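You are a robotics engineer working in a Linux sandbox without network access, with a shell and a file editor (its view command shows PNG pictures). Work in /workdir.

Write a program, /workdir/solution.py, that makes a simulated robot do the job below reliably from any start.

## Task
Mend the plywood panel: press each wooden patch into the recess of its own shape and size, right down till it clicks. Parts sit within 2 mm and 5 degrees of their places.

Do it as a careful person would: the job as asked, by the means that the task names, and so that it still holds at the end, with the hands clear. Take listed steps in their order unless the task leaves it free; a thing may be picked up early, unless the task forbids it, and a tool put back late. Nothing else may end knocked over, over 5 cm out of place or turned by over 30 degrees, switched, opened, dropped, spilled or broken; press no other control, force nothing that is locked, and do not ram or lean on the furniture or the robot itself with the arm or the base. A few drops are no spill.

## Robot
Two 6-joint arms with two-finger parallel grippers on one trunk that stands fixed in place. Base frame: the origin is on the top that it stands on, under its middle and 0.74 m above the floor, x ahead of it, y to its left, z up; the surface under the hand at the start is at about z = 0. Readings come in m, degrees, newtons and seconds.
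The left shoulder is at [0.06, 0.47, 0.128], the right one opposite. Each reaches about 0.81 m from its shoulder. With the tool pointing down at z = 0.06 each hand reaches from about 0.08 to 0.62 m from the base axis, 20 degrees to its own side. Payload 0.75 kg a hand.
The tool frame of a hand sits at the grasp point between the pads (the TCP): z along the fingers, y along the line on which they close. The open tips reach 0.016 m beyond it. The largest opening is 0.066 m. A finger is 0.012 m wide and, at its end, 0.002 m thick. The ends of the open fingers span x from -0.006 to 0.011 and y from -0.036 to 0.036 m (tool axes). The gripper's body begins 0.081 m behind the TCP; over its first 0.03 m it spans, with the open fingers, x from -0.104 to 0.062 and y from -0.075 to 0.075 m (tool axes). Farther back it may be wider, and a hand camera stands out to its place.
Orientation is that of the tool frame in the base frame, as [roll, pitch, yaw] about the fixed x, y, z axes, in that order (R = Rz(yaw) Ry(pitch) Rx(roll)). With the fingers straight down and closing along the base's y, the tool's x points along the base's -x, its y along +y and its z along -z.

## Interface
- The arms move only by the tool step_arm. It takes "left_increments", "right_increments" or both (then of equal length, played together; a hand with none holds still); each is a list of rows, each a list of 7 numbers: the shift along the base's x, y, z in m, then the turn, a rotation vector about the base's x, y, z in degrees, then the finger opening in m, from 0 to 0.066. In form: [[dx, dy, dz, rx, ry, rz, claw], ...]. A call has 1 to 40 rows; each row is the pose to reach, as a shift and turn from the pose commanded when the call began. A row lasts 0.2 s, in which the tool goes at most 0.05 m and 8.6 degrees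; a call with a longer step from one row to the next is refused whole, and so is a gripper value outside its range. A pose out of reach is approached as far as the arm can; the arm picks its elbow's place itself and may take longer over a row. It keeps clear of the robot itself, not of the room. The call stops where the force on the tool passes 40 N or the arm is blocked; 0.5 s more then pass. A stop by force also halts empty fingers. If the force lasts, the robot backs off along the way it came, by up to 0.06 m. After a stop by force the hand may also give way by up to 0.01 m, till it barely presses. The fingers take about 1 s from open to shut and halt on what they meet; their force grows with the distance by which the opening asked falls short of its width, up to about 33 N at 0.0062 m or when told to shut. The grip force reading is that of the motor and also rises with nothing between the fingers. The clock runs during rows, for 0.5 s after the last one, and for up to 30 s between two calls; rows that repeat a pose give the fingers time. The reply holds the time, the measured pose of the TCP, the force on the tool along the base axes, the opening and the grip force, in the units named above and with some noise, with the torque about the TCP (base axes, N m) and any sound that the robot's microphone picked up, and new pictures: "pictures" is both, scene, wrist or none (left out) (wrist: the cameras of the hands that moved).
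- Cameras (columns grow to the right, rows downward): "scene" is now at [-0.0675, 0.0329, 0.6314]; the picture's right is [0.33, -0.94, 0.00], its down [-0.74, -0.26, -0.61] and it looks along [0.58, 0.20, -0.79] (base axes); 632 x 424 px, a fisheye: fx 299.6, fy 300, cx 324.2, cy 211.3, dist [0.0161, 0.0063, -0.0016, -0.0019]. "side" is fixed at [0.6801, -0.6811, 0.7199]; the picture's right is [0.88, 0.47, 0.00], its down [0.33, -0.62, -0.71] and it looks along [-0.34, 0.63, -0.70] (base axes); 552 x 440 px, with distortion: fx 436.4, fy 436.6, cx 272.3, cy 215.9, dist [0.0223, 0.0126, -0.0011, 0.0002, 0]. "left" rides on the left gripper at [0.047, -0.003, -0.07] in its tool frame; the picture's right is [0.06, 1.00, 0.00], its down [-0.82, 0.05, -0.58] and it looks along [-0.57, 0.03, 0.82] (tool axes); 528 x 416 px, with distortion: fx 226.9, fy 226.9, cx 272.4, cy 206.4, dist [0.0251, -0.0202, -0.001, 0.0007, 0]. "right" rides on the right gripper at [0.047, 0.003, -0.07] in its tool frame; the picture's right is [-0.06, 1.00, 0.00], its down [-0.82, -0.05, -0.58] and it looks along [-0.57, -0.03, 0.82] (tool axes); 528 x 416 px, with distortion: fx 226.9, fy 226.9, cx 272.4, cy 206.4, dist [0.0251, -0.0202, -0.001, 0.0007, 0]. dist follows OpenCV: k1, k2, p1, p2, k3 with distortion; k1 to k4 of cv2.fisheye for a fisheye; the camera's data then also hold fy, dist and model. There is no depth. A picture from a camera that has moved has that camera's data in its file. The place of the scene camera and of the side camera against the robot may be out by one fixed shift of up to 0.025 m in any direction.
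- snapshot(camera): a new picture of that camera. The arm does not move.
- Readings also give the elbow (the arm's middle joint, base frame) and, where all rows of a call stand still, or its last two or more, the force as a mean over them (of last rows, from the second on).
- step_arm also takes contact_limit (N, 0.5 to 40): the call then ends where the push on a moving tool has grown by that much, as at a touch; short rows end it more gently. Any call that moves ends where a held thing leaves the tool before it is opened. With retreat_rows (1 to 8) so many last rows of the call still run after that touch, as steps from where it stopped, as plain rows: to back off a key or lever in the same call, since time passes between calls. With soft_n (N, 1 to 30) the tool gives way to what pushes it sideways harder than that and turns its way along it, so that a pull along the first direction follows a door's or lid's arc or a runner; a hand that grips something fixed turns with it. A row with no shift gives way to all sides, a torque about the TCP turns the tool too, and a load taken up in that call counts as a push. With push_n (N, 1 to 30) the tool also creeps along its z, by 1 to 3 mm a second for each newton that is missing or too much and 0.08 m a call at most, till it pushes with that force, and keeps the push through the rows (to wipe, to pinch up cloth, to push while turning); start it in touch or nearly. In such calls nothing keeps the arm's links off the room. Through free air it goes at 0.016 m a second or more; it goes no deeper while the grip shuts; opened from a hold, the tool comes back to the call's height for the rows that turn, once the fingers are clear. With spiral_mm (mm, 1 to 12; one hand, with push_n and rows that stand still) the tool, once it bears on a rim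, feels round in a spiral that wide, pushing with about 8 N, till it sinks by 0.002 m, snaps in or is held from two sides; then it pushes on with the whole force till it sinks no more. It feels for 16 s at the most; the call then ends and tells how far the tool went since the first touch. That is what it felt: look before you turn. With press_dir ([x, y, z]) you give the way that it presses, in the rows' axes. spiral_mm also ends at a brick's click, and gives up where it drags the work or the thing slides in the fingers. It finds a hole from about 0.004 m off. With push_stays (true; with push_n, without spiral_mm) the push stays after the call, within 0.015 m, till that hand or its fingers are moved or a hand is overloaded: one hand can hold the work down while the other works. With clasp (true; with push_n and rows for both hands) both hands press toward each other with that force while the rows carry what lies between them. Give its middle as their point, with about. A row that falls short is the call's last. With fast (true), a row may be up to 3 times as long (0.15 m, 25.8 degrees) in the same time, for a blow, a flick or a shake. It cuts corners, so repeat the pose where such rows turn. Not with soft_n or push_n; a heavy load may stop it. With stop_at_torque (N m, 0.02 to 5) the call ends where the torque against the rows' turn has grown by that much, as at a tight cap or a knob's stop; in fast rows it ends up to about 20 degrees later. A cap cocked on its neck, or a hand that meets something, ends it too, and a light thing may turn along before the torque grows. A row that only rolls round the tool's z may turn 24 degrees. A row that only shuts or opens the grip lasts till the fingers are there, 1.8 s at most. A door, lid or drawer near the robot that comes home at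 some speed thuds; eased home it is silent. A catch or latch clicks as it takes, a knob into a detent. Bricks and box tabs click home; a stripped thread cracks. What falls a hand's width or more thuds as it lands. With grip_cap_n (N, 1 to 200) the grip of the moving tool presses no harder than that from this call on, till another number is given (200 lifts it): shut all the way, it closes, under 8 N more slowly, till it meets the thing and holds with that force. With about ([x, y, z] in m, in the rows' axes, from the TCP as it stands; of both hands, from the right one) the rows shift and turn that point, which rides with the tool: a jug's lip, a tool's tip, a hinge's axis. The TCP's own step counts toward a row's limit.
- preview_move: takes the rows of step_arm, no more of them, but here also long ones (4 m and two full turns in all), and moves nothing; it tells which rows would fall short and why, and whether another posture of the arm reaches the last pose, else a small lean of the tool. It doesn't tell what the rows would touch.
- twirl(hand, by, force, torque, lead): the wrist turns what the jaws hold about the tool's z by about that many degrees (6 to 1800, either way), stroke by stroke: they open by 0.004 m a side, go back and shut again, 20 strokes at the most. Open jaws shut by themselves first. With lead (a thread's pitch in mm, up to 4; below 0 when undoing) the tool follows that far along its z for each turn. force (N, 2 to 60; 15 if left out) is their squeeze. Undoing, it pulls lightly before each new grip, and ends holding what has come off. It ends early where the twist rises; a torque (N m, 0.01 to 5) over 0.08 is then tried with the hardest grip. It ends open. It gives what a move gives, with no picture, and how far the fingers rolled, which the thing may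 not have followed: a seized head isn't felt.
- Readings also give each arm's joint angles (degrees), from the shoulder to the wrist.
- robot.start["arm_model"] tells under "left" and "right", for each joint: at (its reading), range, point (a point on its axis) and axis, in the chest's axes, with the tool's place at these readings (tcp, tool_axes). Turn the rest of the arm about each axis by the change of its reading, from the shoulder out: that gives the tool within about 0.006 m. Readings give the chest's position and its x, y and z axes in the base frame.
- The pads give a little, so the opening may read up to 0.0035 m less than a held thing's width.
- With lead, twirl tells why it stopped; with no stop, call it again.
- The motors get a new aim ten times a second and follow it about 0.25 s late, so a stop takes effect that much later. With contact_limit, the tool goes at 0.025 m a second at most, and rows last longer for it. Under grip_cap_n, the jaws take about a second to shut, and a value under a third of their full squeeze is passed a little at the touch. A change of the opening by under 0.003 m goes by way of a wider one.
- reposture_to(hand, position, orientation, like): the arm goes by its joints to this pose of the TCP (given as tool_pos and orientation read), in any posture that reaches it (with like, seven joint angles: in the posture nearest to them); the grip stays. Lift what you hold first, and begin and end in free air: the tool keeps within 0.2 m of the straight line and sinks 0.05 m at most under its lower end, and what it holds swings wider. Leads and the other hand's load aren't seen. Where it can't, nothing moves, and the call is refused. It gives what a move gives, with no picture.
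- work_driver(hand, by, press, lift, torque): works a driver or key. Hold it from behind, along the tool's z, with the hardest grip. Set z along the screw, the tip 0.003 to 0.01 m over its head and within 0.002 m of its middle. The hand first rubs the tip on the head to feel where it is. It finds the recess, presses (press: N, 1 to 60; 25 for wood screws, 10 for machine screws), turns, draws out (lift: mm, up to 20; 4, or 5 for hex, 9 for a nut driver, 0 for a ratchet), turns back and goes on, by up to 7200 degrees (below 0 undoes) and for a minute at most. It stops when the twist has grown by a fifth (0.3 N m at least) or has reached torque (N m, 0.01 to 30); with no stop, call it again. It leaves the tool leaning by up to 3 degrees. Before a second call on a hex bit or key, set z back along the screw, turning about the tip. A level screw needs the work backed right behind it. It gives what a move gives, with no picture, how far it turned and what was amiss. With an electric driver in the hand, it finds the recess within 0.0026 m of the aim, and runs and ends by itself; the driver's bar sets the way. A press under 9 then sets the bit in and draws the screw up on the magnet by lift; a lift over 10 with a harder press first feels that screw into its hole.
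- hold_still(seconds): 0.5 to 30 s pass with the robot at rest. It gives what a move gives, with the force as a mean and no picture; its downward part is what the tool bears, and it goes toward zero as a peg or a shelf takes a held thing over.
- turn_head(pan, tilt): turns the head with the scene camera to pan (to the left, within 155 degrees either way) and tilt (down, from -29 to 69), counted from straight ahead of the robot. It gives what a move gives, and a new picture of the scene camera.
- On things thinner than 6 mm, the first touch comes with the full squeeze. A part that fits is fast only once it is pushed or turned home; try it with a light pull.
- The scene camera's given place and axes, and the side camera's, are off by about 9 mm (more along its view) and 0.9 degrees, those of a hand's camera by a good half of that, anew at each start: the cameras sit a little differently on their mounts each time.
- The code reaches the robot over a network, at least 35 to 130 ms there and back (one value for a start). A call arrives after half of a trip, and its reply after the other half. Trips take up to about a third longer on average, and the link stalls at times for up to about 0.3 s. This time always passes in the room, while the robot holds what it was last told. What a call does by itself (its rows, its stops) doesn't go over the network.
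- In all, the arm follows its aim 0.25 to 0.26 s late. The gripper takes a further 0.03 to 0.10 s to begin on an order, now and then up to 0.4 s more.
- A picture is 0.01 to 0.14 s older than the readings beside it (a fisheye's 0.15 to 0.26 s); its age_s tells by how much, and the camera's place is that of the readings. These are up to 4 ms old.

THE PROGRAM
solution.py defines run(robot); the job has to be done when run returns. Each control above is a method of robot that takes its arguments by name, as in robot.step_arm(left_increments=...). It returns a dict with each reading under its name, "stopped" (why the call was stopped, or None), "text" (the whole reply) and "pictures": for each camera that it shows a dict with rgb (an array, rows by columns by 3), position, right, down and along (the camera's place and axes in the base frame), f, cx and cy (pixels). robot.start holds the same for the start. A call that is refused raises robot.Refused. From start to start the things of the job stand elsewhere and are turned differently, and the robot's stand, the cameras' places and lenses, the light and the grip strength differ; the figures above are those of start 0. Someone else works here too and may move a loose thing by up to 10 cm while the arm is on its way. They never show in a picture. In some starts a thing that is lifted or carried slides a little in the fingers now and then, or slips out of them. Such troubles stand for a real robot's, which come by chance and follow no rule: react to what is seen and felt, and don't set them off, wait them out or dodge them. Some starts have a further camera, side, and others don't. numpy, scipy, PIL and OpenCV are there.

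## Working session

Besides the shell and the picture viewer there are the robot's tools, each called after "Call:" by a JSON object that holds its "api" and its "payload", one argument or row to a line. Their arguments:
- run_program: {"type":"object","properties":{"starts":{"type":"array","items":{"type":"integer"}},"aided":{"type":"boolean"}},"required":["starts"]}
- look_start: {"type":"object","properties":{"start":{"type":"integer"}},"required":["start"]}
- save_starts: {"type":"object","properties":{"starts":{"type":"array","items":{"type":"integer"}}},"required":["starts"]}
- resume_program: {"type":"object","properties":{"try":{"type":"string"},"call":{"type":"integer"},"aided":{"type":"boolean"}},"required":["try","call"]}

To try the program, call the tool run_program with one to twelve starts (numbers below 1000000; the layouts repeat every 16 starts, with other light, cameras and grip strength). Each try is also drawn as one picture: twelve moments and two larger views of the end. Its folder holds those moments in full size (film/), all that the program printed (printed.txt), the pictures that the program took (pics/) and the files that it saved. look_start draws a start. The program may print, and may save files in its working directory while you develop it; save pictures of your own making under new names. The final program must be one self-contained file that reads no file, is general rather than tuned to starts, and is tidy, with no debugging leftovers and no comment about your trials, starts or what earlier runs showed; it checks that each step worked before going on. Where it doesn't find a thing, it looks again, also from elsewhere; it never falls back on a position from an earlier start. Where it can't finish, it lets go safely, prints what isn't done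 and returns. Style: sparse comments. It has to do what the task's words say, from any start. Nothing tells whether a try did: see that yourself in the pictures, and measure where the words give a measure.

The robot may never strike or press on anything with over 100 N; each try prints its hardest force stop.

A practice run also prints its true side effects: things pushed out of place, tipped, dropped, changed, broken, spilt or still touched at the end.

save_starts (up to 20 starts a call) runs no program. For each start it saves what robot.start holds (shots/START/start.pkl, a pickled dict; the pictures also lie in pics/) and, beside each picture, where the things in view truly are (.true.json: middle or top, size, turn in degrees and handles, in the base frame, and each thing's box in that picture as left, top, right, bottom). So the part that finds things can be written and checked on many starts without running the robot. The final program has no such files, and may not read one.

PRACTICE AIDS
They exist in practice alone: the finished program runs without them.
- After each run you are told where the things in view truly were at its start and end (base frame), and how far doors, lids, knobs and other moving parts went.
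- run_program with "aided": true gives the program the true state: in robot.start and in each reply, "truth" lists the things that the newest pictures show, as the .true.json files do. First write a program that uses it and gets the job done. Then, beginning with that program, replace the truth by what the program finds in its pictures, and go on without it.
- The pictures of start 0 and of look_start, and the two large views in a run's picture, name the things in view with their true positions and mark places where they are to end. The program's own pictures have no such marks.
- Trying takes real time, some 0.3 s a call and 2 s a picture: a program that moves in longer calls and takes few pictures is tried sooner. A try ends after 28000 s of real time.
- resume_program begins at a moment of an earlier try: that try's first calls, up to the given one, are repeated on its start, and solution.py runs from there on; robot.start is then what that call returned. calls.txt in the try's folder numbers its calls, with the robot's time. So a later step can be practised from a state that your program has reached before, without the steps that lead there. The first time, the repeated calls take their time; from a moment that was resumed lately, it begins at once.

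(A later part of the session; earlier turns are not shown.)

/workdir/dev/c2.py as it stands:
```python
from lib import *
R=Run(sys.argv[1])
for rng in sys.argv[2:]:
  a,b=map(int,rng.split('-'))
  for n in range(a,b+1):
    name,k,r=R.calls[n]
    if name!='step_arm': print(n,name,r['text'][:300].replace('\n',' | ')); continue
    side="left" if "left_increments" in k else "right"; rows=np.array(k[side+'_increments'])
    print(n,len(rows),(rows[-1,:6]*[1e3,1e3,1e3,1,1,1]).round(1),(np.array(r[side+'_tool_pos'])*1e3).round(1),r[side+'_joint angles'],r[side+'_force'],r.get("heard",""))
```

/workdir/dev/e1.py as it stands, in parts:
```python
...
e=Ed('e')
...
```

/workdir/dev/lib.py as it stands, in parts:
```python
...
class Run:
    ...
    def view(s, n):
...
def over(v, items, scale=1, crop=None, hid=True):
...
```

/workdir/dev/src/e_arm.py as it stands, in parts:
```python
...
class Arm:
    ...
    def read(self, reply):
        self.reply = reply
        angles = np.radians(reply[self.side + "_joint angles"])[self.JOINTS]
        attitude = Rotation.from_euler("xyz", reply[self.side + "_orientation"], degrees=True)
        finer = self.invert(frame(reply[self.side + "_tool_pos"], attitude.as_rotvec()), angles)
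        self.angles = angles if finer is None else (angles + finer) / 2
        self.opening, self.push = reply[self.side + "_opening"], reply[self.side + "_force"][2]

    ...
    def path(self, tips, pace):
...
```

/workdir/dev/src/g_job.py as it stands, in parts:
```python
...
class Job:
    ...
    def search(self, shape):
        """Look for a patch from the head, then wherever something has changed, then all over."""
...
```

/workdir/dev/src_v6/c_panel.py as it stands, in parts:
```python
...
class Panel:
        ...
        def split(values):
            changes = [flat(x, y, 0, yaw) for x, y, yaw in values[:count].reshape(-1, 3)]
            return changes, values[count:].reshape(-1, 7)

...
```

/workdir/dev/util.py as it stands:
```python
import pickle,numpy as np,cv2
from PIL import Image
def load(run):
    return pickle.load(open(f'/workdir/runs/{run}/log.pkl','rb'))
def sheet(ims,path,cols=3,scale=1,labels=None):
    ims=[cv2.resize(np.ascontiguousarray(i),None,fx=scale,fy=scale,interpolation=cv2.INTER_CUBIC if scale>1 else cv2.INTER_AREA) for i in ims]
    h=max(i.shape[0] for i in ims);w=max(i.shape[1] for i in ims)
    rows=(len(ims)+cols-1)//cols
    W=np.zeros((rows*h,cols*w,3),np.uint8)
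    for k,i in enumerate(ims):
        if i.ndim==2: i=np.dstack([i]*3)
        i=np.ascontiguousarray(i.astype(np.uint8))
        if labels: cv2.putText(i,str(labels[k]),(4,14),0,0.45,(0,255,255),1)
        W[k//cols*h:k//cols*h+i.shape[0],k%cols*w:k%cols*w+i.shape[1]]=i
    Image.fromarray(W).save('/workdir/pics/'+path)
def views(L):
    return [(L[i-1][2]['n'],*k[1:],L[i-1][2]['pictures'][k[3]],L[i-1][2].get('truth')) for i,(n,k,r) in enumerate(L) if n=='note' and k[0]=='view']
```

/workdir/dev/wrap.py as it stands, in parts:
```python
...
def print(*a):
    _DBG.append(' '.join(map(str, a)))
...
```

```bash
cd /workdir/dev; python3 c2.py 20.86 34-56; python3 - <<'E'
from lib import *
R=Run('20.86')
for n in range(30,58):
    t=[x for x in (R.calls[n][2].get('truth') or []) if 'small round' in x['name'] and 'patch' in x['name']]
    if t: print(n,t[0])
E
```

```text
34 snapshot taken
35 preview_move every row is in reach
36 8 [ -89.    30.6 -148.    -1.9   20.2   10.1] [ 214.6 -439.    91.3] [9.8, -18.3, 0.0, 138.5, 1.2, 78.6, 1.9] [1.1, -0.2, 7.2] 
37 1 [0. 0. 0. 0. 0. 0.] [ 214.5 -439.    91.1] [9.8, -18.3, 0.0, 138.5, 1.2, 78.5, 1.9] [0.7, -0.9, 6.4] 
38 preview_move every row is in reach
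39 5 [-15.8  -3.3 -48.4   0.    0.1  -4.2] [ 199.4 -443.4   42.1] [8.2, -14.1, 0.0, 146.5, 2.0, 66.4, 3.4] [1.7, 1.5, 5.8] 
40 3 [ -7.9  -0.2 -18.1  -0.2   0.   -0.1] [ 191.1 -442.7   24.4] [8.6, -12.4, 0.0, 149.6, 2.4, 61.4, 3.8] [1.9, -0.5, 6.8] 
41 2 [ 1.4 -0.6 -0.5  0.  -0.4  0.6] [ 190.9 -443.    23.4] [8.6, -12.1, 0.0, 149.7, 2.3, 61.3, 3.4] [-0.8, 1.6, 5.7] 
42 2 [ 1.5 -0.3 -0.5 -0.2 -0.4 -0.3] [ 192.4 -444.3   22.2] [8.5, -11.8, 0.0, 149.7, 2.0, 60.7, 4.1] [-0.6, -0.1, 3.8] 
43 2 [-0.4  1.2  3.3  0.6 -0.4  0.4] [ 190.7 -443.7   22.9] [8.5, -11.9, 0.0, 149.7, 2.1, 61.2, 3.5] [6.1, 1.0, -8.3] 
44 2 [ 2.6  0.6 -0.8  0.2 -0.8 -0. ] [ 192.7 -443.1   22.8] [8.5, -12.1, 0.0, 149.7, 2.3, 60.6, 3.4] [7.3, 1.6, -3.0] 
45 2 [-1.4 -1.1  2.1 -0.3  0.2 -0.1] [ 192.3 -443.1   24.8] [8.5, -12.8, 0.0, 149.7, 2.3, 61.2, 3.5] [9.1, 0.1, -6.7] 
46 1 [0. 0. 0. 0. 0. 0.] [ 192.2 -443.1   24.8] [8.5, -12.8, 0.0, 149.7, 2.3, 61.2, 3.5] [8.1, 0.6, -7.5] 
47 1 [-0. -0. -0.  0. -0.  0.] [ 192.1 -443.1   24.8] [8.5, -12.8, 0.0, 149.7, 2.3, 61.2, 3.5] [7.7, 0.8, -6.7] 
48 1 [0. 0. 0. 0. 0. 0.] [ 192.  -443.1   24.9] [8.5, -12.8, 0.0, 149.7, 2.3, 61.2, 3.5] [8.0, -0.5, -7.0] 
49 1 [-0.1 -0.  -0.2 -0.   0.1 -0. ] [ 192.  -443.1   24.9] [8.5, -12.9, 0.0, 149.7, 2.3, 61.2, 3.5] [8.0, 0.6, -2.2] 
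50 6 [19.8  1.8 50.7  0.3 -1.  -0.1] [ 207.8 -441.3   70.9] [8.6, -17.8, 0.0, 142.5, 1.9, 73.2, 4.0] [0.6, -0.4, -9.9] 
51 preview_move every row is in reach
52 4 [25.6  3.3  1.1 -1.8 17.9  0.3] [ 234.2 -438.1   76.3] [8.0, -0.7, 0.0, 129.5, 2.2, 85.7, 3.4] [-11.2, -1.8, -0.8] 
53 1 [0. 0. 0. 0. 0. 0.] [ 234.3 -438.1   76.3] [7.9, -0.7, 0.0, 129.5, 2.2, 85.7, 3.4] [-10.0, -0.5, -0.8] 
54 4 [ -1.9 -54.5  -3.6  -0.2   0.7 -17.1] [ 236.5 -492.3   75.6] [-9.3, 0.0, 0.0, 129.0, 1.9, 86.0, 3.2] [3.8, -0.5, 5.4] 
55 1 [0. 0. 0. 0. 0. 0.] [ 236.1 -492.3   75.3] [-9.3, 0.0, 0.0, 129.1, 1.9, 86.0, 3.2] [4.1, 0.3, 4.4] 
56 4 [-2.7 55.1 -0.9  0.2 -0.  17.3] [ 234.9 -438.2   75.4] [8.0, -0.2, 0.0, 129.3, 2.1, 85.8, 3.3] [1.2, -0.1, 5.9] 
30 {'name': 'small round patch', 'centre': [0.185, -0.447, 0.008], 'size': [0.02, 0.02, 0.015], 'yaw': 127.0, 'tilt': 0, 'foot_top_z': [0.0, 0.015]}
31 {'name': 'small round patch', 'centre': [0.185, -0.447, 0.008], 'size': [0.02, 0.02, 0.015], 'yaw': 127.0, 'tilt': 0, 'foot_top_z': [0.0, 0.015]}
32 {'name': 'small round patch', 'centre': [0.185, -0.447, 0.008], 'size': [0.02, 0.02, 0.015], 'yaw': 127.0, 'tilt': 0, 'foot_top_z': [0.0, 0.015]}
33 {'name': 'small round patch', 'centre': [0.185, -0.447, 0.008], 'size': [0.02, 0.02, 0.015], 'yaw': 127.0, 'tilt': 0, 'foot_top_z': [0.0, 0.015]}
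34 {'name': 'small round patch', 'centre': [0.185, -0.447, 0.008], 'size': [0.02, 0.02, 0.015], 'yaw': 127.0, 'tilt': 0, 'foot_top_z': [0.0, 0.015]}
35 {'name': 'small round patch', 'centre': [0.185, -0.447, 0.008], 'size': [0.02, 0.02, 0.015], 'yaw': 127.0, 'tilt': 0, 'foot_top_z': [0.0, 0.015]}
36 {'name': 'small round patch', 'centre': [0.185, -0.447, 0.008], 'size': [0.02, 0.02, 0.015], 'yaw': 127.0, 'tilt': 0, 'foot_top_z': [0.0, 0.015]}
37 {'name': 'small round patch', 'centre': [0.185, -0.447, 0.008], 'size': [0.02, 0.02, 0.015], 'yaw': 127.0, 'tilt': 0, 'foot_top_z': [0.0, 0.015]}
38 {'name': 'small round patch', 'centre': [0.185, -0.447, 0.008], 'size': [0.02, 0.02, 0.015], 'yaw': 127.0, 'tilt': 0, 'foot_top_z': [0.0, 0.015]}
39 {'name': 'small round patch', 'centre': [0.133, -0.438, 0.008], 'size': [0.02, 0.02, 0.015], 'yaw': 123.0, 'tilt': 0, 'foot_top_z': [0.0, 0.015]}
40 {'name': 'small round patch', 'centre': [0.133, -0.438, 0.008], 'size': [0.02, 0.02, 0.015], 'yaw': 123.0, 'tilt': 0, 'foot_top_z': [0.0, 0.015]}
41 {'name': 'small round patch', 'centre': [0.133, -0.438, 0.008], 'size': [0.02, 0.02, 0.015], 'yaw': 123.0, 'tilt': 0, 'foot_top_z': [0.0, 0.015]}
42 {'name': 'small round patch', 'centre': [0.133, -0.438, 0.008], 'size': [0.02, 0.02, 0.015], 'yaw': 123.0, 'tilt': 0, 'foot_top_z': [0.0, 0.015]}
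43 {'name': 'small round patch', 'centre': [0.133, -0.438, 0.008], 'size': [0.02, 0.02, 0.015], 'yaw': 123.0, 'tilt': 0, 'foot_top_z': [0.0, 0.015]}
44 {'name': 'small round patch', 'centre': [0.133, -0.438, 0.008], 'size': [0.02, 0.02, 0.015], 'yaw': 123.0, 'tilt': 0, 'foot_top_z': [0.0, 0.015]}
45 {'name': 'small round patch', 'centre': [0.133, -0.438, 0.008], 'size': [0.02, 0.02, 0.015], 'yaw': 123.0, 'tilt': 0, 'foot_top_z': [0.0, 0.015]}
46 {'name': 'small round patch', 'centre': [0.133, -0.438, 0.008], 'size': [0.02, 0.02, 0.015], 'yaw': 123.0, 'tilt': 0, 'foot_top_z': [0.0, 0.015]}
47 {'name': 'small round patch', 'centre': [0.133, -0.438, 0.008], 'size': [0.02, 0.02, 0.015], 'yaw': 123.0, 'tilt': 0, 'foot_top_z': [0.0, 0.015]}
48 {'name': 'small round patch', 'centre': [0.133, -0.438, 0.008], 'size': [0.02, 0.02, 0.015], 'yaw': 123.0, 'tilt': 0, 'foot_top_z': [0.0, 0.015]}
49 {'name': 'small round patch', 'centre': [0.133, -0.438, 0.008], 'size': [0.02, 0.02, 0.015], 'yaw': 123.0, 'tilt': 0, 'foot_top_z': [0.0, 0.015]}
50 {'name': 'small round patch', 'centre': [0.133, -0.438, 0.008], 'size': [0.02, 0.02, 0.015], 'yaw': 123.0, 'tilt': 0, 'foot_top_z': [0.0, 0.015]}
51 {'name': 'small round patch', 'centre': [0.133, -0.438, 0.008], 'size': [0.02, 0.02, 0.015], 'yaw': 123.0, 'tilt': 0, 'foot_top_z': [0.0, 0.015]}
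52 {'name': 'small round patch', 'centre': [0.133, -0.438, 0.008], 'size': [0.02, 0.02, 0.015], 'yaw': 123.0, 'tilt': 0, 'foot_top_z': [0.0, 0.015]}
53 {'name': 'small round patch', 'centre': [0.133, -0.438, 0.008], 'size': [0.02, 0.02, 0.015], 'yaw': 123.0, 'tilt': 0, 'foot_top_z': [0.0, 0.015]}
54 {'name': 'small round patch', 'centre': [0.133, -0.438, 0.008], 'size': [0.02, 0.02, 0.015], 'yaw': 123.0, 'tilt': 0, 'foot_top_z': [0.0, 0.015]}
55 {'name': 'small round patch', 'centre': [0.133, -0.438, 0.008], 'size': [0.02, 0.02, 0.015], 'yaw': 123.0, 'tilt': 0, 'foot_top_z': [0.0, 0.015]}
56 {'name': 'small round patch', 'centre': [0.133, -0.438, 0.008], 'size': [0.02, 0.02, 0.015], 'yaw': 123.0, 'tilt': 0, 'foot_top_z': [0.0, 0.015]}
57 {'name': 'small round patch', 'centre': [0.133, -0.438, 0.008], 'size': [0.02, 0.02, 0.015], 'yaw': 123.0, 'tilt': 0, 'foot_top_z': [0.0, 0.015]}
```

```bash
cd /workdir/dev; python3 c2.py 20.86 747-757; echo; python3 c2.py 20.93 445-470; echo;  python3 c2.py 20.96 516-534
```

```text
747 6 [ 5.3 -1.  81.4 -2.8 -2.2  0.7] [405.8  32.8  85.7] [52.5, 47.7, 0.0, 42.4, -2.3, 91.2, -35.9] [-1.5, 3.4, -8.6] 
748 21 [168.8  73.7 -38.  -27.2 -36.5 102.2] [573.9 103.7  73.8] [46.3, 53.0, 0.0, 43.4, -38.7, 71.5, 74.8] [5.1, -6.0, 4.8] 
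749 1 [0. 0. 0. 0. 0. 0.] [573.8 103.8  73.4] [46.3, 53.0, 0.0, 43.5, -38.7, 71.5, 74.8] [4.3, -6.4, 5.6] 
750 5 [ 32.9   8.7 -34.8  -0.9  -0.6   1. ] [605.1 114.   35.8] [43.5, 61.3, 0.0, 34.6, -38.4, 70.8, 73.4] [-24.7, 22.4, 0.9] 
751 3 [ 12.5   3.3 -15.8  -0.4  -0.1  -0.3] [618.3 115.8  21.4] [42.4, 65.2, 0.0, 29.6, -37.8, 70.3, 71.6] [-6.5, 5.9, 3.8] 
752 2 [ 0.9  0.1 28.3 -0.9 -1.2  0.3] [616.8 119.3  21. ] [42.3, 64.2, 0.0, 31.5, -37.9, 70.0, 72.0] [27.2, -26.3, -3.9] 
753 2 [ 1.7 -3.4  6.  -1.5 -0.9  0. ] [616.8 119.4  21.1] [42.3, 64.0, 0.0, 31.9, -37.9, 69.7, 72.1] [12.8, -12.2, 1.4] 
754 1 [0. 0. 0. 0. 0. 0.] [616.8 119.5  21.1] [42.3, 64.0, 0.0, 31.9, -38.0, 69.7, 72.2] [12.5, -11.8, 1.1] 
755 1 [0. 0. 0. 0. 0. 0.] [616.8 119.5  21.1] [42.3, 64.0, 0.0, 31.9, -38.0, 69.7, 72.2] [11.5, -10.2, 1.9] 
756 1 [0. 0. 0. 0. 0. 0.] [616.8 119.7  21.2] [42.3, 64.0, 0.0, 32.0, -38.0, 69.7, 72.3] [10.5, -9.5, 1.9] 
757 7 [-29.1 -11.8  72.7  -1.7  -1.9   0.2] [589.7 105.5  77.2] [45.1, 55.8, 0.0, 37.5, -38.4, 72.6, 73.8] [27.7, -26.9, -2.2] 

445 5 [-0.9 -1.7 70.4 -2.4 -0.1 -0.2] [149.5   3.6  69.2] [78.2, 25.3, 0.0, 85.3, 2.3, 66.0, -7.2] [-1.6, 2.5, -8.8] 
446 25 [152.4 465.9 149.5   1.8   2.9  82.6] [308.  460.  239.6] [0.5, -22.7, 0.0, 110.6, 2.2, 89.5, -1.3] [11.9, -1.3, 5.7] 
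447 preview_move every row is in reach
448 25 [-135.4  473.9 -144.5   -0.3    0.6   60.6] [160.    2.6  88.2] [77.8, 28.9, 0.0, 75.3, 0.5, 77.1, 15.7] [-3.8, -18.1, -0.8] 
449 1 [0. 0. 0. 0. 0. 0.] [160.    2.9  88.4] [77.9, 28.9, 0.0, 75.3, 0.5, 77.1, 15.7] [-3.1, -16.7, -0.8] 
450 preview_move every row is in reach
451 5 [ -1.3  -0.3 -52.5  -0.5   0.2   1.4] [159.1   7.5  40.9] [78.1, 32.6, 0.0, 78.5, 0.5, 70.0, 14.5] [1.6, 4.7, 6.5] 
452 3 [  1.8  -2.4 -21.   -0.    0.1  -0.2] [159.3   5.9  20.7] [78.0, 33.8, 0.0, 80.6, 0.5, 66.7, 14.2] [0.4, 5.1, 5.5] 
453 2 [ 2.2  4.2 20.9  2.4 -0.9 -0.4] [159.4   6.3  21.9] [78.0, 33.6, 0.0, 80.6, 0.5, 66.5, 14.4] [3.9, 20.4, -2.1] 
454 1 [0. 0. 0. 0. 0. 0.] [159.6   6.1  22.1] [78.0, 33.6, 0.0, 80.7, 0.5, 66.5, 14.4] [3.5, 21.2, -2.1] 
455 1 [-0.3 -1.5 -8.3 -1.   0.2 -0. ] [159.7   5.8  22.1] [78.0, 33.5, 0.0, 80.8, 0.5, 66.4, 14.4] [1.6, 10.5, 0.5] 
456 6 [ 0.4  1.7 55.1  1.3 -0.3  0. ] [161.7   3.8  63.9] [77.7, 30.3, 0.0, 77.9, 0.5, 72.6, 14.1] [-0.7, -2.4, -8.9] 
457 1 [0. 0. 0. 0. 0. 0.] [161.8   4.   64.4] [77.7, 30.2, 0.0, 77.9, 0.5, 72.7, 14.1] [-1.2, -1.7, -8.2] 
458 21 [ 260.2 -379.2  -10.1   -0.8    0.3  -45.9] [ 419.9 -368.1   67.6] [15.6, 10.7, 0.0, 108.1, 0.5, 62.0, -2.1] [15.3, 5.4, -1.0] 
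459 1 [0. 0. 0. 0. 0. 0.] [ 420.1 -368.4   67.6] [15.5, 10.7, 0.0, 108.2, 0.5, 61.9, -2.1] [14.3, 4.5, -1.4] 
460 6 [-26.4  51.6  -3.1   0.3   0.1  -6.1] [ 394.4 -321.5   65.5] [23.6, 9.2, 0.0, 110.7, 0.7, 60.5, 12.1] [7.1, 3.1, -2.1] 
461 2 [  0.1   3.5 -10.6  -0.6   1.3   0.2] [ 392.2 -317.5   63.2] [24.4, 9.6, 0.0, 110.7, 0.5, 60.5, 13.0] [-7.5, -3.9, 2.5] 
462 3 [ -2.   -2.3 -19.2  -0.1   0.7   0.1] [ 396.3 -317.5   53.2] [24.3, 10.7, 0.0, 111.2, 0.3, 58.0, 12.4] [3.5, -2.1, 20.1] 
463 2 [-2.3 -1.  -5.9 -0.1  1.  -0.3] [ 396.8 -318.2   51.7] [23.9, 10.9, 0.0, 111.3, 0.8, 57.6, 12.4] [3.9, -0.5, 19.5] 
464 2 [-3.1 -0.3 -4.3 -0.7  0.9  0.4] [ 396.7 -318.5   50. ] [23.9, 11.1, 0.0, 111.3, 0.6, 57.6, 12.5] [-0.8, -6.4, 21.5] 
465 2 [-3.2  0.9 -2.8 -0.1  0.9  0.1] [ 395.7 -318.6   49.9] [24.0, 11.2, 0.0, 111.3, 0.7, 58.0, 12.7] [-3.5, -7.8, 20.1] 
466 2 [-1.7  0.1  0.   0.   0.5  0.4] [ 394.3 -319.1   49.5] [24.0, 11.3, 0.0, 111.2, 0.7, 58.5, 12.7] [-3.7, -7.1, 19.9] 
467 7 [  0.7   1.  -16.8   0.1  -0.2  -0. ] [ 395.5 -319.5   49.3] [23.8, 11.3, 0.0, 111.3, 0.7, 58.1, 11.2] [0.2, -0.4, 3.0] 
468 1 [0. 0. 0. 0. 0. 0.] [ 395.5 -319.6   49.4] [23.8, 11.3, 0.0, 111.3, 0.7, 58.1, 11.2] [-0.8, -0.6, 2.7] 
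469 5 [ 2.6  1.3 43.8  0.9 -1.8  0.1] [ 396.  -319.4   81.9] [23.8, 8.2, 0.0, 108.5, 0.7, 63.8, 11.3] [-2.0, -0.4, -9.5] 
470 snapshot taken

516 6 [ 3.4  2.6 57.1  1.3 -2.   0.4] [ 387.6 -271.6   81.8] [29.5, 11.3, 0.0, 104.3, 3.5, 65.9, 0.9] [-1.7, -0.9, -9.0] 
517 13 [-100.1 -195.5  142.5   -0.2    1.5  -29.6] [ 295.4 -464.1  237.2] [-1.5, -22.5, 0.0, 110.9, 3.4, 93.1, 0.8] [12.6, 0.6, 5.1] 
518 18 [ -10.1 -355.5 -164.8    0.3    0.1  -56.5] [281.2 110.6  74.5] [57.2, 18.3, 0.0, 95.4, 2.8, 67.4, 0.7] [-8.4, 13.5, -0.5] 
519 3 [ -0.    2.9 -23.    0.3   0.4   0.4] [282.7 108.8  55.2] [57.0, 20.1, 0.0, 96.5, 3.0, 64.2, 0.6] [1.6, -2.8, 6.3] 
520 6 [ -0.1   0.1 -13.    0.1   0.    0.1] [283.6 108.9  42.2] [57.0, 21.3, 0.0, 97.5, 3.1, 62.0, 0.6] [2.0, -3.2, 5.3] 
521 3 [ 0.  0. -4.  0. -0.  0.] [283.2 109.4  37. ] [57.0, 21.7, 0.0, 97.9, 3.1, 61.5, 0.6] [-0.3, -1.1, 5.4] 
522 3 [ 0.  0. -4.  0. -0.  0.] [283.3 109.6  33.7] [56.9, 22.0, 0.0, 98.2, 3.1, 60.7, 0.6] [1.8, -3.7, 5.2] 
523 1 [ 0.3  0.9 -1.3 -0.   0.1  0.2] [283.6 109.4  32.4] [56.9, 22.1, 0.0, 98.3, 3.1, 60.5, 0.5] [1.9, -4.3, 5.8] 
524 6 [ 2.3 -4.2 60.  -2.2 -1.3 -0.3] [283.3 109.4  73.1] [56.8, 18.5, 0.0, 95.3, 3.2, 66.9, 0.5] [-2.7, 0.9, -8.2] 
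525 3 [-0.9 -2.6 36.2  0.2 -0.   3.6] [284.2 105.9 110. ] [57.0, 16.8, 0.0, 90.4, 3.0, 73.7, 4.7] [-0.3, 1.2, -8.8] 
526 1 [0. 0. 0. 0. 0. 0.] [284.3 105.8 110.4] [57.0, 16.8, 0.0, 90.3, 3.0, 73.7, 4.7] [0.2, 1.5, -8.9] 
527 5 [ -3.    4.9 -68.1   1.9   0.8  -8.7] [283.3 108.5  61.3] [57.1, 19.5, 0.0, 96.2, 2.9, 64.8, -4.0] [2.4, -4.4, 5.2] 
528 4 [ -0.6   0.7 -20.9   0.1   0.    0.1] [283.5 108.2  49.9] [57.1, 20.1, 0.0, 97.7, 2.8, 62.1, -3.8] [1.8, -2.6, 22.8] 
529 2 [-1.  -0.1 -9.6  0.5  0.6 -0. ] [283.8 107.7  49.9] [57.1, 20.1, 0.0, 97.7, 2.8, 61.8, -3.8] [-5.9, 10.1, 29.3] 
530 2 [-1.   0.9 -9.6  0.8  0.6 -0.1] [284.2 106.9  50.1] [57.2, 20.1, 0.0, 97.7, 2.7, 61.7, -3.6] [-3.2, 3.6, 2.0] 
531 1 [0. 0. 0. 0. 0. 0.] [284.3 106.9  50.3] [57.2, 20.1, 0.0, 97.7, 2.7, 61.7, -3.6] [-3.1, 4.1, 0.4] 
532 1 [0. 0. 0. 0. 0. 0.] [284.4 106.8  50.4] [57.2, 20.1, 0.0, 97.6, 2.7, 61.7, -3.6] [-2.8, 2.7, -0.1] 
533 1 [0. 0. 0. 0. 0. 0.] [283.1 105.8  50.5] [57.3, 20.0, 0.0, 97.6, 3.0, 61.7, -3.6] [-0.8, -0.5, 0.4] 
534 6 [-2.8 -2.5 68.3 -2.3 -0.8 -0.5] [281.6 106.6 105.3] [57.3, 15.5, 0.0, 93.3, 3.1, 70.1, -3.7] [-1.4, 1.7, -8.8] 
```

```bash
cd /workdir/dev; python3 - <<'E'
from lib import *
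for r in ('20.86','20.93','20.96'):
    R=Run(r)
    for n,(name,k,rep) in R.calls.items():
        if rep.get('stopped'): print(r,n,rep['stopped'])
R=Run('20.86')
import pickle
st=[e for e in R.L if e[0]=='start']
print([e[0] for e in R.L[:3]])
s=R.L[0][2]
print(s['arm_model']['right']['range'])
E
python3 story.py 020_start93 "large round" | tail -40;  python3 story.py 020_start96 "medium round" | tail -30
```

```text
20.86 753 stopped in row 1 (left hand): the force on the tool passed its limit at 40 N (the readings are from after the stop); the commanded pose is now the measured one
20.93 467 stopped in row 5 (right hand): the force on the tool passed its limit at 42 N (the readings are from after the stop); the commanded pose is now the measured one
20.96 530 stopped in row 2 (left hand): the force on the tool passed its limit at 40 N (the readings are from after the stop); the commanded pose is now the measured one
['start', 'step_arm', 'step_arm']
[[-175.0, 175.0], [-104.0, 70.0], [0.0, 0.0], [2.0, 178.0], [-175.0, 175.0], [-105.0, 126.0], [-175.0, 175.0]]
 [415] shut 0.0 seen 0.84 [-204.4 187.3 -43.3 0.1 -0.4 35.5] z 49.2
 [416] DROP [358. 59.] 0 T[0.348, 0.047, 0.026] yaw -33.0 tilt 0
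Setback with the large round patch: dropped
|417
 [417] SEARCH
 [419] seen large boat 0.69
 [419] CHANGES [[346.0, 57.0]]
 [421] seen large round 0.80
 [421] inspect True T[0.348, 0.047, 0.026] yaw -33.0 tilt 0
 [421] grasp left patch [350.5 59.4 25.1 -0. -0. 0.3] r 0.509 lean 0 open 58 [56. 36. 72. 2. 69. -6.] 0.1s
 [423] seen large round 0.82
 [423] inspect True T[0.348, 0.047, 0.026] yaw -33.0 tilt 0
 [423] grasp left patch [350.7 59.6 25.1 -0. -0.1 2.6] r 0.509 lean 0 open 58 [56. 36. 72. 2. 69. -4.] 0.1s
 [433] shut 0.0383 seen 0.78 [-3.4 0.3 -1.2 0.8 -0.2 60.6] z 25.5
 [435] grip [-4.7 0.1 -1.2 0.7 -0.1 -1. ] [0.69, 0.68, 0.71] 0.0383 T[0.347, 0.049, 0.056] yaw -33.0 tilt 0
 [437] rest [160. 20. 7.5 0. 0. -79.1] 0.0s
 [439] grip [-4.4 0.1 -1.3 0.8 -0.2 4.1] [0.81, 0.82, 0.82] 0.0383 T[0.158, 0.006, 0.055] yaw -54.0 tilt 0
|445
 [447] grasp right patch [160. 20. 7.5 0. 0. -79.1] r 0.49 lean 0 open 58 [78. 34. 80. 1. 67. 15.] 0.2s
 [449] seen large round 0.94
 [449] inspect True T[0.156, 0.007, 0.008] yaw -59.0 tilt 0
 [450] grasp right patch [159.6 20.1 7.1 -0. -0.1 1.7] r 0.49 lean 0 open 58 [78. 34. 80. 1. 67. 14.] 0.2s
 [455] shut 0.0383 seen 0.9 [ -1.9 -0.2 -0.2 0. -0.1 -60.8] z 6.7
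 [457] grip [-1.8 -0. -0.1 -0. -0.1 0.2] [0.77, 0.76, 0.77] 0.0383 T[0.159, 0.005, 0.05] yaw -59.0 tilt 0
 [459] grip [-2.1 0.1 0.1 -0.1 -0.1 6.1] [0.75, 0.76, 0.77] 0.0383 T[0.418, -0.368, 0.053] yaw -105.0 tilt 0
Setback with the large round patch: stopped in row 5 (right hand): the force on the tool passed its limit at 42 N (the readings are from after the sto
 [470] rest [ 400. -420. 7.5 0. 0. 6.1] 0.0s
 [472] grip [-2.8 0.3 4.2 -0.1 -0.1 6.8] [0.42, 0.8, 0.81] SLID 0.0386 T[0.397, -0.432, 0.06] yaw -118.0 tilt 4
|478
 [478] grasp right patch [ 400. -420. 7.5 0. 0. 6.1] r 0.345 lean 0 open 58 [ 6. 10. 119. 1. 52. -2.] 0.2s
 [480] seen large round 0.94
 [480] inspect True T[0.398, -0.433, 0.008] yaw -118.0 tilt 0
 [480] grasp right patch [ 399.6 -419.8 7.2 -0. 0. 0.3] r 0.345 lean 0 open 58 [ 6. 10. 119. 1. 52. -6.] 0.2s
 [484] shut 0.0383 seen 0.95 [ -2.1 -0.4 0.1 0.1 0.2 -10.7] z 6.9
 [486] grip [-2.2 0. 0.1 0.1 0.2 0.2] [0.82, 0.81, 0.82] 0.0383 T[0.396, -0.433, 0.049] yaw -118.0 tilt 0
 [488] grip [-2.4 0.1 0.1 0. 0.2 6. ] [0.76, 0.76, 0.76] 0.0383 T[0.422, -0.371, 0.049] yaw -113.0 tilt 0
 [493] press True CLICK 1 [-0.17 -0.16 -0.6 -0.41 0.06 -0.05] [1.7, 1.1, 15.1]
|632
 [632] HEARD again
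 [637] press True 2 [-0.36 -0.4 0.22 0.14 -0.28 -0.33] [-2.4, -1.7, 26.8]
 [307] shut 0.0285 seen 0.84 [-3.1 0.5 -1.7 0.7 -0.1 79.6] z 6.8
 [309] grip [-3.1 0.2 -1.6 0.7 -0.1 -0.3] [0.81, 0.81, 0.83] 0.0285 T[0.155, -0.018, 0.048] yaw 140.0 tilt 0
 [311] grip [-3.4 0.1 -1.4 0.7 -0.1 -0.3] [0.79, 0.8, 0.83] 0.0285 T[0.33, 0.125, 0.052] yaw 169.0 tilt 0
 [314] press True CLICK 1 [-0.22 -0.1 -1.5 -0.41 -0.17 -0.14] [1.9, -3.5, 12.5]
|463
 [463] DROP True T[0.309, 0.122, 0.026] yaw 169.0 tilt 0
|516
 [516] HEARD again
 [522] press False 3 [ 0.29 0.94 -11.35 -0.02 0.19 0.32] [1.8, -3.7, 5.2]
|524
 [524] grasp left patch [271.1 106.6 19.5 0. 0. 46.8] r 0.43 lean 0 open 46 [57. 22. 97. 3. 62. 5.] 0.1s
 [526] seen medium round 0.54
 [526] inspect True T[0.31, 0.122, 0.026] yaw 169.0 tilt 0
 [526] grasp left patch [269.7 108.9 19.3 -0.1 0.1 48.1] r 0.427 lean 0 open 46 [57. 21. 98. 3. 62. -4.] 1.0s
Setback with the medium round patch: stopped in row 2 (left hand): the force on the tool passed its limit at 40 N (the readings are from after the sto
|534
 [534] grasp left patch [269.7 108.9 19.3 -0.1 0.1 48.1] r 0.427 lean 0 open 46 [57. 21. 98. 3. 61. 36.] 1.1s
 [536] seen medium round 0.80
 [536] inspect True T[0.317, 0.124, 0.026] yaw 169.0 tilt 0
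 [536] grasp left patch [302.5 125.1 26.8 -0. -0. 5.3] r 0.433 lean 0 open 46 [52. 22. 96. 3. 63. 18.] 0.2s
 [538] seen medium round 0.52
 [538] inspect True T[0.317, 0.124, 0.026] yaw 169.0 tilt 0
 [538] grasp left patch [303.3 125.3 27.6 0. 0. 15.2] r 0.433 lean 0 open 46 [52. 22. 96. 3. 63. 18.] 0.1s
 [542] shut 0.0285 seen 0.95 [-1.9 -1. -1.6 0.2 0.2 47.7] z 26.1
 [544] grip [-1.9 0.1 -1.9 0.2 0.2 -0.8] [0.77, 0.81, 0.83] 0.0285 T[0.318, 0.126, 0.056] yaw 169.0 tilt 0
 [546] grip [-1.8 0.1 -2.1 0.3 0.2 -4.9] [0.79, 0.81, 0.83] 0.0285 T[0.331, 0.123, 0.049] yaw 152.0 tilt 0
 [551] press True CLICK 3 [ 1.18 -1.19 -4.21 -0.7 -0.71 -0.14] [2.8, -1.4, 17.2]
All patches have clicked into their recesses.
real 907 cpu 42
```

```bash
cd /workdir/dev; cat wrap.py wrap2.py wrap3.py; cat ed.py
```

```text
import pickle as _pk, time as _time, traceback as _tb
np.set_printoptions(suppress=True, linewidth=200, precision=2)
_LOG = []
def note(*a):
    _LOG.append(('note', a, {}))
class _Rec:
    def __init__(s, r):
        s._r = r; s.start = r.start; s.Refused = r.Refused; s.n = 0; _LOG.append(('start', {}, dict(r.start)))
    def __getattr__(s, name):
        def f(**k):
            r = getattr(s._r, name)(**k); s.n += 1; d = dict(r); d['n'] = s.n; _LOG.append((name, k, d)); return r
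        return f
_DBG = []; _HEARD = []
_print = print
def print(*a):
    _DBG.append(' '.join(map(str, a)))
_run = run
def run(robot):
    t = _time.time()
    try:
        _run(_Rec(robot))
    finally:
        print('real', round(_time.time() - t), 'cpu', round(_time.process_time()))
        open('dbg.txt', 'w').write('\n'.join(_DBG) + '\n'); _print(sum('Setback' in l for l in _DBG), 'setbacks;', sum('press False' in l for l in _DBG), 'misses;', {k: _HEARD.count(k) for k in set(_HEARD)}, *_DBG[-2:])
        _pk.dump(_LOG, open('log.pkl', 'wb'))


SC = np.array([1e3] * 3 + [57.3] * 3)
def _n():
    for e in _LOG[::-1]:
        if 'n' in e[2]: return e[2]['n']
    return 0
def _truth(shape):
    for e in _LOG[::-1]:
        if e[2].get('pictures'):
            for t in e[2].get('truth') or []:
                if t['name'] == shape.name + ' patch': return f"T{t['centre']} yaw {t['yaw']} tilt {t['tilt']}"
            return ''
def _p(pose):
    return np.r_[pose[:3, 3] * 1e3, pose[:2, 2] / DEG, yaw_of(pose) / DEG].round(1)
def _g(grip):
    return _p(frame(vector=(0, np.pi, 0)) @ grip)
def _hook(cls, name, after=None, before=None):
    old = getattr(cls, name)
    def new(self, *a, **k):
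        if before: before(self, *a, **k)
        t = _time.process_time(); r = old(self, *a, **k); _hook.dt = _time.process_time() - t
        if after: after(self, r, *a, **k)
        return r
    setattr(cls, name, new)
_TR = []; _BT = []; _FP = []
_trace = trace; _best_trace = best_trace; _find_patches = find_patches; _find_tilted = find_tilted
def trace(*a, **k):
    r = _trace(*a, **k); _TR.append(r); del _TR[:-20]; return r
def best_trace(*a, **k):
    r = _best_trace(*a, **k); _BT.append(r); del _BT[:-20]; return r
def find_patches(*a, **k):
    r = _find_patches(*a, **k); _FP[:] = r; return r
def find_tilted(views, panel, shape, spot):
    r = _find_tilted(views, panel, shape, spot); note('tilted', _n(), shape.name, spot, [k.name for k in panel.filled]); print(f'  [{_n()}] TILTED {r.support:.2f}', _p(r.pose), 'tilt', round(tilt_of(r.pose) / DEG)); return r
_hook(Arm, 'look', lambda s, v: note('look', _n(), s.side, v.pose, s.tip(), s.opening))
_hook(Arm, 'settle', lambda s, r, tip, a, h: a < 0.002 and print(f'    [{_n()}] settle', r, _n() - s._n0, difference(s.tip(), tip) * SC), lambda s, *a: setattr(s, '_n0', _n()))
_hook(Arm, 'learn', None, lambda s, q, cam, info: len(s.sightings) > 3 and print(f'  [{_n()}] cal', s.side, len(s.sightings), difference(cam, s.tip() @ s.mount()) * SC))
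_hook(Job, 'survey', lambda s, r: (note('cal', {a.side: (a.calibration, a.sightings) for a in s.arms}, s.panel.pose, {k.name: p for k, p in s.panel.recesses.items()}),
      [print(a.side, a.calibration * np.r_[[57.3] * 6, SC, SC]) for a in s.arms]))
_hook(Job, 'advance', None, lambda s, sh: print(f'[{_n()}] t={s.arm.reply["time_s"]} == {sh.name}'))
_hook(Job, 'note', lambda s, r, v, w=None, least=0, *reg: (note('note', _n(), v.pose, [k.name for k in s.panel.filled], reg), print(f'  [{_n()}] seen', ', '.join(f'{x.shape.name} {x.support:.2f}' for x in _FP if x.support > 0.45))))
_hook(Bench, 'grasp', lambda s, r, sh: print(f'  [{_n()}] grasp', r[0].side, 'patch', _p(s.loose[sh]), 'r', round(r[0].reach(r[1][:2, 3]), 3), 'lean', round(np.arcsin(r[1][2, 0]) / -DEG), 'open', round(r[2] * 1e3), np.degrees(r[0].solve(r[1])).round(), f'{_hook.dt:.1f}s'))
_hook(Bench, 'resting', lambda s, r, *a: print(f'  [{_n()}] rest', _p(r), f'{_hook.dt:.1f}s'))
_hook(Arm, 'grip', lambda s, r, o, **k: o == 0 and print(f'  [{_n()}] shut', s.opening, 'seen', round(_TR[-1].support, 2), _g(np.linalg.inv(s.tip()) @ _TR[-1].pose), 'z', round(_TR[-1].pose[2, 3] * 1e3, 1)))
def _cg(s, r, v, *a):
    note('grip', _n(), s.held.name, s._g0, s.grip); d = abs(_g(s.grip) - _g(s._g0))
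    print(f'  [{_n()}] grip', _g(s.grip), [round(float(f.support), 2) for f in _BT[-3:]], 'SLID' * bool(d[:3].max() > 1.5 or d[3] > 2 or (d[5] > 1.5 and s.held.kind != 'round')), s.arm.opening, _truth(s.held))
_hook(Job, 'check_grip', _cg, lambda s, v, *a: setattr(s, '_g0', s.grip))
_hook(Job, 'sight_recess', lambda s, r, seat: print(f'  [{_n()}] drift', difference(r, seat) * SC))
_hook(Job, 'press', lambda s, r, tip: print(f'  [{_n()}] press', r, 'CLICK' * (s.clicks > s._c0), _n() - s._n0, difference(s.arm.tip(), tip) * SC, s.arm.reply[s.arm.side + '_force']), lambda s, *a: (setattr(s, '_n0', _n()), setattr(s, '_c0', s.clicks)))
_hook(Job, 'search', None, lambda s, sh: print(f'  [{_n()}] SEARCH'))
_find_changes = find_changes
def find_changes(a, b, p):
    r = _find_changes(a, b, p); print(f'  [{_n()}] CHANGES', (np.array(r) * 1e3).round().tolist()); return r
_hook(Job, 'inspect', lambda s, r, sh, *a: print(f'  [{_n()}] inspect', r, _truth(sh)))
_hook(Job, 'hear', lambda s, r, x: x != 'None' and (_HEARD.append(x), x != 'snap' and print(f'  [{_n()}] HEARD', x)))
_hook(Job, 'press_again', None, lambda s, sh, al: print(f'[{_n()}] t={s.arm.reply["time_s"]} == {sh.name}\n  [{_n()}] HEARD again'))


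_pick = Job.pick; _dropped = set(); _rng = []
def _fumble(s, shape):
    _pick(s, shape)
    if not _rng: _rng.append(np.random.default_rng(int(s.robot.start['pictures']['scene']['rgb'].sum()) + SEED))
    rng, arm = _rng[0], s.arm
    if not s.held or shape in _dropped: return
    _dropped.add(shape)
    if rng.random() > 0.2: return
    over = rng.random() < 0.6
    for _ in range(3000):
        spot = rng.uniform([0.1, -0.45], [0.55, 0.4]); d = s.panel.distance(spot)
        roll = 0 if rng.random() < (0.7 if over else 0.2) else rng.choice([-1, 1]) * rng.uniform(40, 66) * DEG
        tip = flat(*spot, 0.05 + 0.014 * abs(roll) * over, bearing(spot - arm.shoulder) + rng.uniform(-1.5, 1.5)) @ frame(vector=(roll, 0, 0)) @ frame(vector=(0, np.pi, 0))
        if (d < 0.02 if over else d > 0.04) and 0.25 < arm.reach(spot) < 0.55 and arm.posture(tip) is not None and all(np.linalg.norm(p[:2, 3] - spot) > 0.04 for p in s.bench.loose.values()) and s.bench.clearance(hand_points(raised(tip, -0.008), 0.066)) > 0.01 and np.linalg.norm(spot) > 0.2: break
    arm.go(raised(tip, 0.03), tip); arm.grip(0.066); arm.go(backed(tip, 0.04), hand_pose([*spot, 0.09], bearing(spot - arm.shoulder))); arm.grip(0)
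    s.robot.snapshot(camera=arm.side)
    print(f'  [{_n()}] DROP', (spot * 1e3).round(), round(roll / DEG), _truth(shape))
    raise Setback('dropped')
Job.pick = _fumble
SEED = 2
_fill = Job.fill_recesses; _once = []
def _knock(s):
    _fill(s)
    if _once or len(s.panel.filled) < 9: return
    _once.append(1); rng = _rng[0]
    for k, i in enumerate(rng.permutation(9)[:2]):
        shape = SHAPES[i]; s.bench.mark(shape, fast=False); tip = s.approach(shape); arm = s.arm
        arm.go(backed(tip, 0.02), pace=0.015); arm.settle(tip, 0.001, 0.0008); arm.grip(0)
        out = k == 1 and rng.random() < 0.5; start = arm.tip()
        arm.go(raised(start, 0.014 if out else 0.004), pace=0.003)
        if out: arm.go(raised(start, 0.012) @ frame((0, rng.choice([0.008, 0.03]), 0)), pace=0.01)
        s.let_go(); s.bench.mark(shape, fast=True); s.robot.snapshot(camera=arm.side)
        print(f'[{_n()}] t=0 == {shape.name}\n  [{_n()}] DROP', out, _truth(shape))
Job.fill_recesses = _knock
class Ed:
    def __init__(s, n):
        import glob; s.p = glob.glob(f'/workdir/dev/src/{n}_*.py')[0] if len(n) == 1 else n; s.s = open(s.p).read()
    def sub(s, a, b):
        assert s.s.count(a) == 1, (s.s.count(a), a); s.s = s.s.replace(a, b); s.save()
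    def between(s, a, b, new):
        assert s.s.count(a) == 1, (s.s.count(a), a); i = s.s.index(a); j = s.s.index(b, i) if b else len(s.s); s.s = s.s[:i] + new + s.s[j:]; s.save()
    def save(s): open(s.p, 'w').write(s.s)
```

```bash
cd /workdir/dev; cat > c8.py <<'E'
from lib import *
import re,os
hist=[]
for pat in sys.argv[1:]:
  for d in sorted(glob.glob(f'/workdir/runs/{pat}_*')):
    if not os.path.exists(d+'/log.pkl'): continue
    R=Run(pat+'.'+d.split('start')[-1]); txt=open(d+'/dbg.txt').read()
    S=set()
    for m in re.finditer(r'\[(\d+)\] settle (\w+) (\d+)',txt):
        n,k=int(m[1]),int(m[3]); S|=set(range(n-k-1,n+1))
    out=[]
    for n in sorted(S):
        name,k,r=R.calls[n]
        if name!='step_arm': continue
        side="left" if "left_increments" in k else "right"
        f=r[side+'_force']; hist.append(f[2])
        if f[2]>12: out.append((n,f[2],int(r[side+'_joint angles'][3])))
    print(d[-12:],out)
print(np.percentile(hist,[50,90,99,99.9]),len(hist))
E
python3 c8.py 017 018 019 020
```

```text
017_start100 []
017_start101 []
017_start102 []
017_start103 []
017_start104 []
017_start105 []
017_start106 []
017_start107 []
017_start108 []
017_start109 []
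017_start110 []
017_start111 []
018_start112 []
018_start113 []
018_start114 []
018_start115 []
018_start116 []
018_start117 []
018_start118 []
018_start119 []
018_start120 []
018_start122 []
018_start124 []
018_start127 []
/019_start80 []
/019_start82 [(300, 15.2, 81)]
/019_start83 []
/019_start84 []
/019_start87 []
/019_start92 []
/019_start94 []
/019_start95 []
/020_start64 []
/020_start67 []
/020_start71 []
/020_start79 []
/020_start86 []
/020_start90 []
/020_start93 [(462, 20.1, 111), (463, 19.5, 111), (464, 21.5, 111), (465, 20.1, 111), (466, 19.9, 111)]
/020_start96 []
[ 2.7   6.5   8.3  13.51] 5514
```

```bash
cd /workdir/dev; python3 - <<'E'
from lib import *
R=Run('20.86')
from collections import Counter
c=Counter()
for n in range(57,536):
    name,k,r=R.calls[n]
    if name=='preview_move':
        import re
        c[re.sub(r'[\d.]+','#',r['text'])[:400]]+=1
for k,v in c.most_common(12): print(v,k)
for n in (57,58,59,100,200): print(R.calls[n][2]['text'][:700])
E
```

```text
121 right hand would fall short: row #, #, #, #, #, #, #, #, #, #, #, #, # (row #: the arm would meet the robot's body; short by # m and # degrees; no clear posture reaches the last pose from here)
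80 right hand would fall short: row #, #, #, #, #, #, #, #, #, #, # (row #: the arm would meet the robot's body; short by # m and # degrees; no clear posture reaches the last pose from here)
75 right hand would fall short: row #, #, #, #, #, #, #, #, #, #, #, # (row #: the arm would meet the robot's body; short by # m and # degrees; no clear posture reaches the last pose from here)
74 right hand would fall short: row #, #, #, #, #, #, #, #, #, #, #, #, #, # (row #: the arm would meet the robot's body; short by # m and # degrees; no clear posture reaches the last pose from here)
62 right hand would fall short: row #, #, #, #, #, #, #, #, #, # (row #: the arm would meet the robot's body; short by # m and # degrees; no clear posture reaches the last pose from here)
36 right hand would fall short: row #, #, #, #, #, #, #, #, #, #, #, #, #, #, # (row #: the arm would meet the robot's body; short by # m and # degrees; no clear posture reaches the last pose from here)
17 right hand would fall short: row #, #, #, #, #, #, #, #, #, #, #, #, #, #, #, # (row #: the arm would meet the robot's body; short by # m and # degrees; no clear posture reaches the last pose from here)
9 right hand would fall short: row #, #, #, #, #, #, #, #, # (row #: the arm would meet the robot's body; short by # m and # degrees; no clear posture reaches the last pose from here)
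4 right hand would fall short: row #, #, #, #, #, #, #, #, #, #, #, #, #, #, #, #, # (row #: the arm would meet the robot's body; short by # m and # degrees; no clear posture reaches the last pose from here)
right hand would fall short: row 2, 3, 4, 5, 6, 7, 8, 9, 10, 11 (row 2: the arm would meet the robot's body; short by 0.016 m and 4.0 degrees; no clear posture reaches the last pose from here)
right hand would fall short: row 2, 3, 4, 5, 6, 7, 8, 9, 10 (row 2: the arm would meet the robot's body; short by 0.005 m and 0.0 degrees; no clear posture reaches the last pose from here)
right hand would fall short: row 1, 2, 3, 4, 5, 6, 7, 8, 9, 10 (row 1: the arm would meet the robot's body; short by 0.004 m and 1.0 degrees; no clear posture reaches the last pose from here)
right hand would fall short: row 3, 4, 5, 6, 7, 8, 9, 10, 11, 12 (row 3: the arm would meet the robot's body; short by 0.027 m and 17.0 degrees; no clear posture reaches the last pose from here)
right hand would fall short: row 4, 5, 6, 7, 8, 9, 10, 11, 12, 13, 14, 15, 16, 17 (row 4: the arm would meet the robot's body; short by 0.015 m and 16.0 degrees; no clear posture reaches the last pose from here)
```

```bash
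cd /workdir/dev; python3 - <<'E'
from lib import *
import re
R=Run('20.86')
out=[]
for n in range(57,536):
    name,k,r=R.calls[n]
    if name=='preview_move':
        rows=np.array(k['right_increments']); m=re.search(r'row ([\d, ]+) \(',r['text']); sh=[int(x) for x in m[1].split(',')]
        out.append((len(sh),n,len(rows),(rows[-1,:6]*[1e3,1e3,1e3,1,1,1]).round(),r['text'][28:160]))
for o in sorted(out,key=lambda o:o[:2])[:12]: print(o)
print()
for o in sorted(out,key=lambda o:np.linalg.norm(o[3][3:]))[:5]: print(o)
v=R.view(53); cv2.imwrite('/workdir/pics/c4.png',np.hstack([over(v,[])[...,::-1], over(R.view(537),[])[:416,:,::-1]]))
E
```

```text
(9, 58, 10, array([-98.,   4., -57.,  -0.,  -0.,  16.]), " row 2, 3, 4, 5, 6, 7, 8, 9, 10 (row 2: the arm would meet the robot's body; short by 0.005 m and 0.0 degrees; no clear posture reac")
(9, 62, 10, array([-97.,   5., -54.,  -0.,  -0.,  16.]), " row 2, 3, 4, 5, 6, 7, 8, 9, 10 (row 2: the arm would meet the robot's body; short by 0.003 m and 0.0 degrees; no clear posture reac")
(9, 64, 11, array([-99.,   5., -57.,  -0.,  -0.,  26.]), " row 3, 4, 5, 6, 7, 8, 9, 10, 11 (row 3: the arm would meet the robot's body; short by 0.01 m and 1.0 degrees; no clear posture reac")
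(9, 65, 10, array([-98.,   4., -54.,   1.,  -6.,  16.]), " row 2, 3, 4, 5, 6, 7, 8, 9, 10 (row 2: the arm would meet the robot's body; short by 0.011 m and 1.0 degrees; no clear posture reac")
(9, 67, 10, array([-97.,   4., -56.,  -0.,   0.,   5.]), " row 2, 3, 4, 5, 6, 7, 8, 9, 10 (row 2: the arm would meet the robot's body; short by 0.009 m and 1.0 degrees; no clear posture reac")
(9, 74, 11, array([-98.,   6., -54.,  -0.,  -0.,  26.]), " row 3, 4, 5, 6, 7, 8, 9, 10, 11 (row 3: the arm would meet the robot's body; short by 0.008 m and 1.0 degrees; no clear posture rea")
(9, 77, 10, array([-96.,   4., -54.,  -0.,   0.,   5.]), " row 2, 3, 4, 5, 6, 7, 8, 9, 10 (row 2: the arm would meet the robot's body; short by 0.007 m and 1.0 degrees; no clear posture reac")
(9, 86, 10, array([-96.,   2., -56.,  -0.,   0.,  -4.]), " row 2, 3, 4, 5, 6, 7, 8, 9, 10 (row 2: the arm would meet the robot's body; short by 0.012 m and 1.0 degrees; no clear posture reac")
(9, 98, 10, array([-95.,   2., -54.,  -0.,   0.,  -4.]), " row 2, 3, 4, 5, 6, 7, 8, 9, 10 (row 2: the arm would meet the robot's body; short by 0.012 m and 1.0 degrees; no clear posture reac")
(10, 57, 11, array([-99.,   4., -52.,   4., -16.,  16.]), " row 2, 3, 4, 5, 6, 7, 8, 9, 10, 11 (row 2: the arm would meet the robot's body; short by 0.016 m and 4.0 degrees; no clear posture ")
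(10, 59, 10, array([-99.,   4., -56.,   1.,  -6.,  16.]), " row 1, 2, 3, 4, 5, 6, 7, 8, 9, 10 (row 1: the arm would meet the robot's body; short by 0.004 m and 1.0 degrees; no clear posture r")
(10, 60, 11, array([-99.,   4., -49.,   4., -16.,  16.]), " row 2, 3, 4, 5, 6, 7, 8, 9, 10, 11 (row 2: the arm would meet the robot's body; short by 0.016 m and 4.0 degrees; no clear posture ")

(9, 86, 10, array([-96.,   2., -56.,  -0.,   0.,  -4.]), " row 2, 3, 4, 5, 6, 7, 8, 9, 10 (row 2: the arm would meet the robot's body; short by 0.012 m and 1.0 degrees; no clear posture reac")
(9, 98, 10, array([-95.,   2., -54.,  -0.,   0.,  -4.]), " row 2, 3, 4, 5, 6, 7, 8, 9, 10 (row 2: the arm would meet the robot's body; short by 0.012 m and 1.0 degrees; no clear posture reac")
(9, 67, 10, array([-97.,   4., -56.,  -0.,   0.,   5.]), " row 2, 3, 4, 5, 6, 7, 8, 9, 10 (row 2: the arm would meet the robot's body; short by 0.009 m and 1.0 degrees; no clear posture reac")
(9, 77, 10, array([-96.,   4., -54.,  -0.,   0.,   5.]), " row 2, 3, 4, 5, 6, 7, 8, 9, 10 (row 2: the arm would meet the robot's body; short by 0.007 m and 1.0 degrees; no clear posture reac")
(10, 92, 10, array([-97.,   2., -56.,   0.,  -6.,  -4.]), " row 1, 2, 3, 4, 5, 6, 7, 8, 9, 10 (row 1: the arm would meet the robot's body; short by 0.006 m and 1.0 degrees; no clear posture r")
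```

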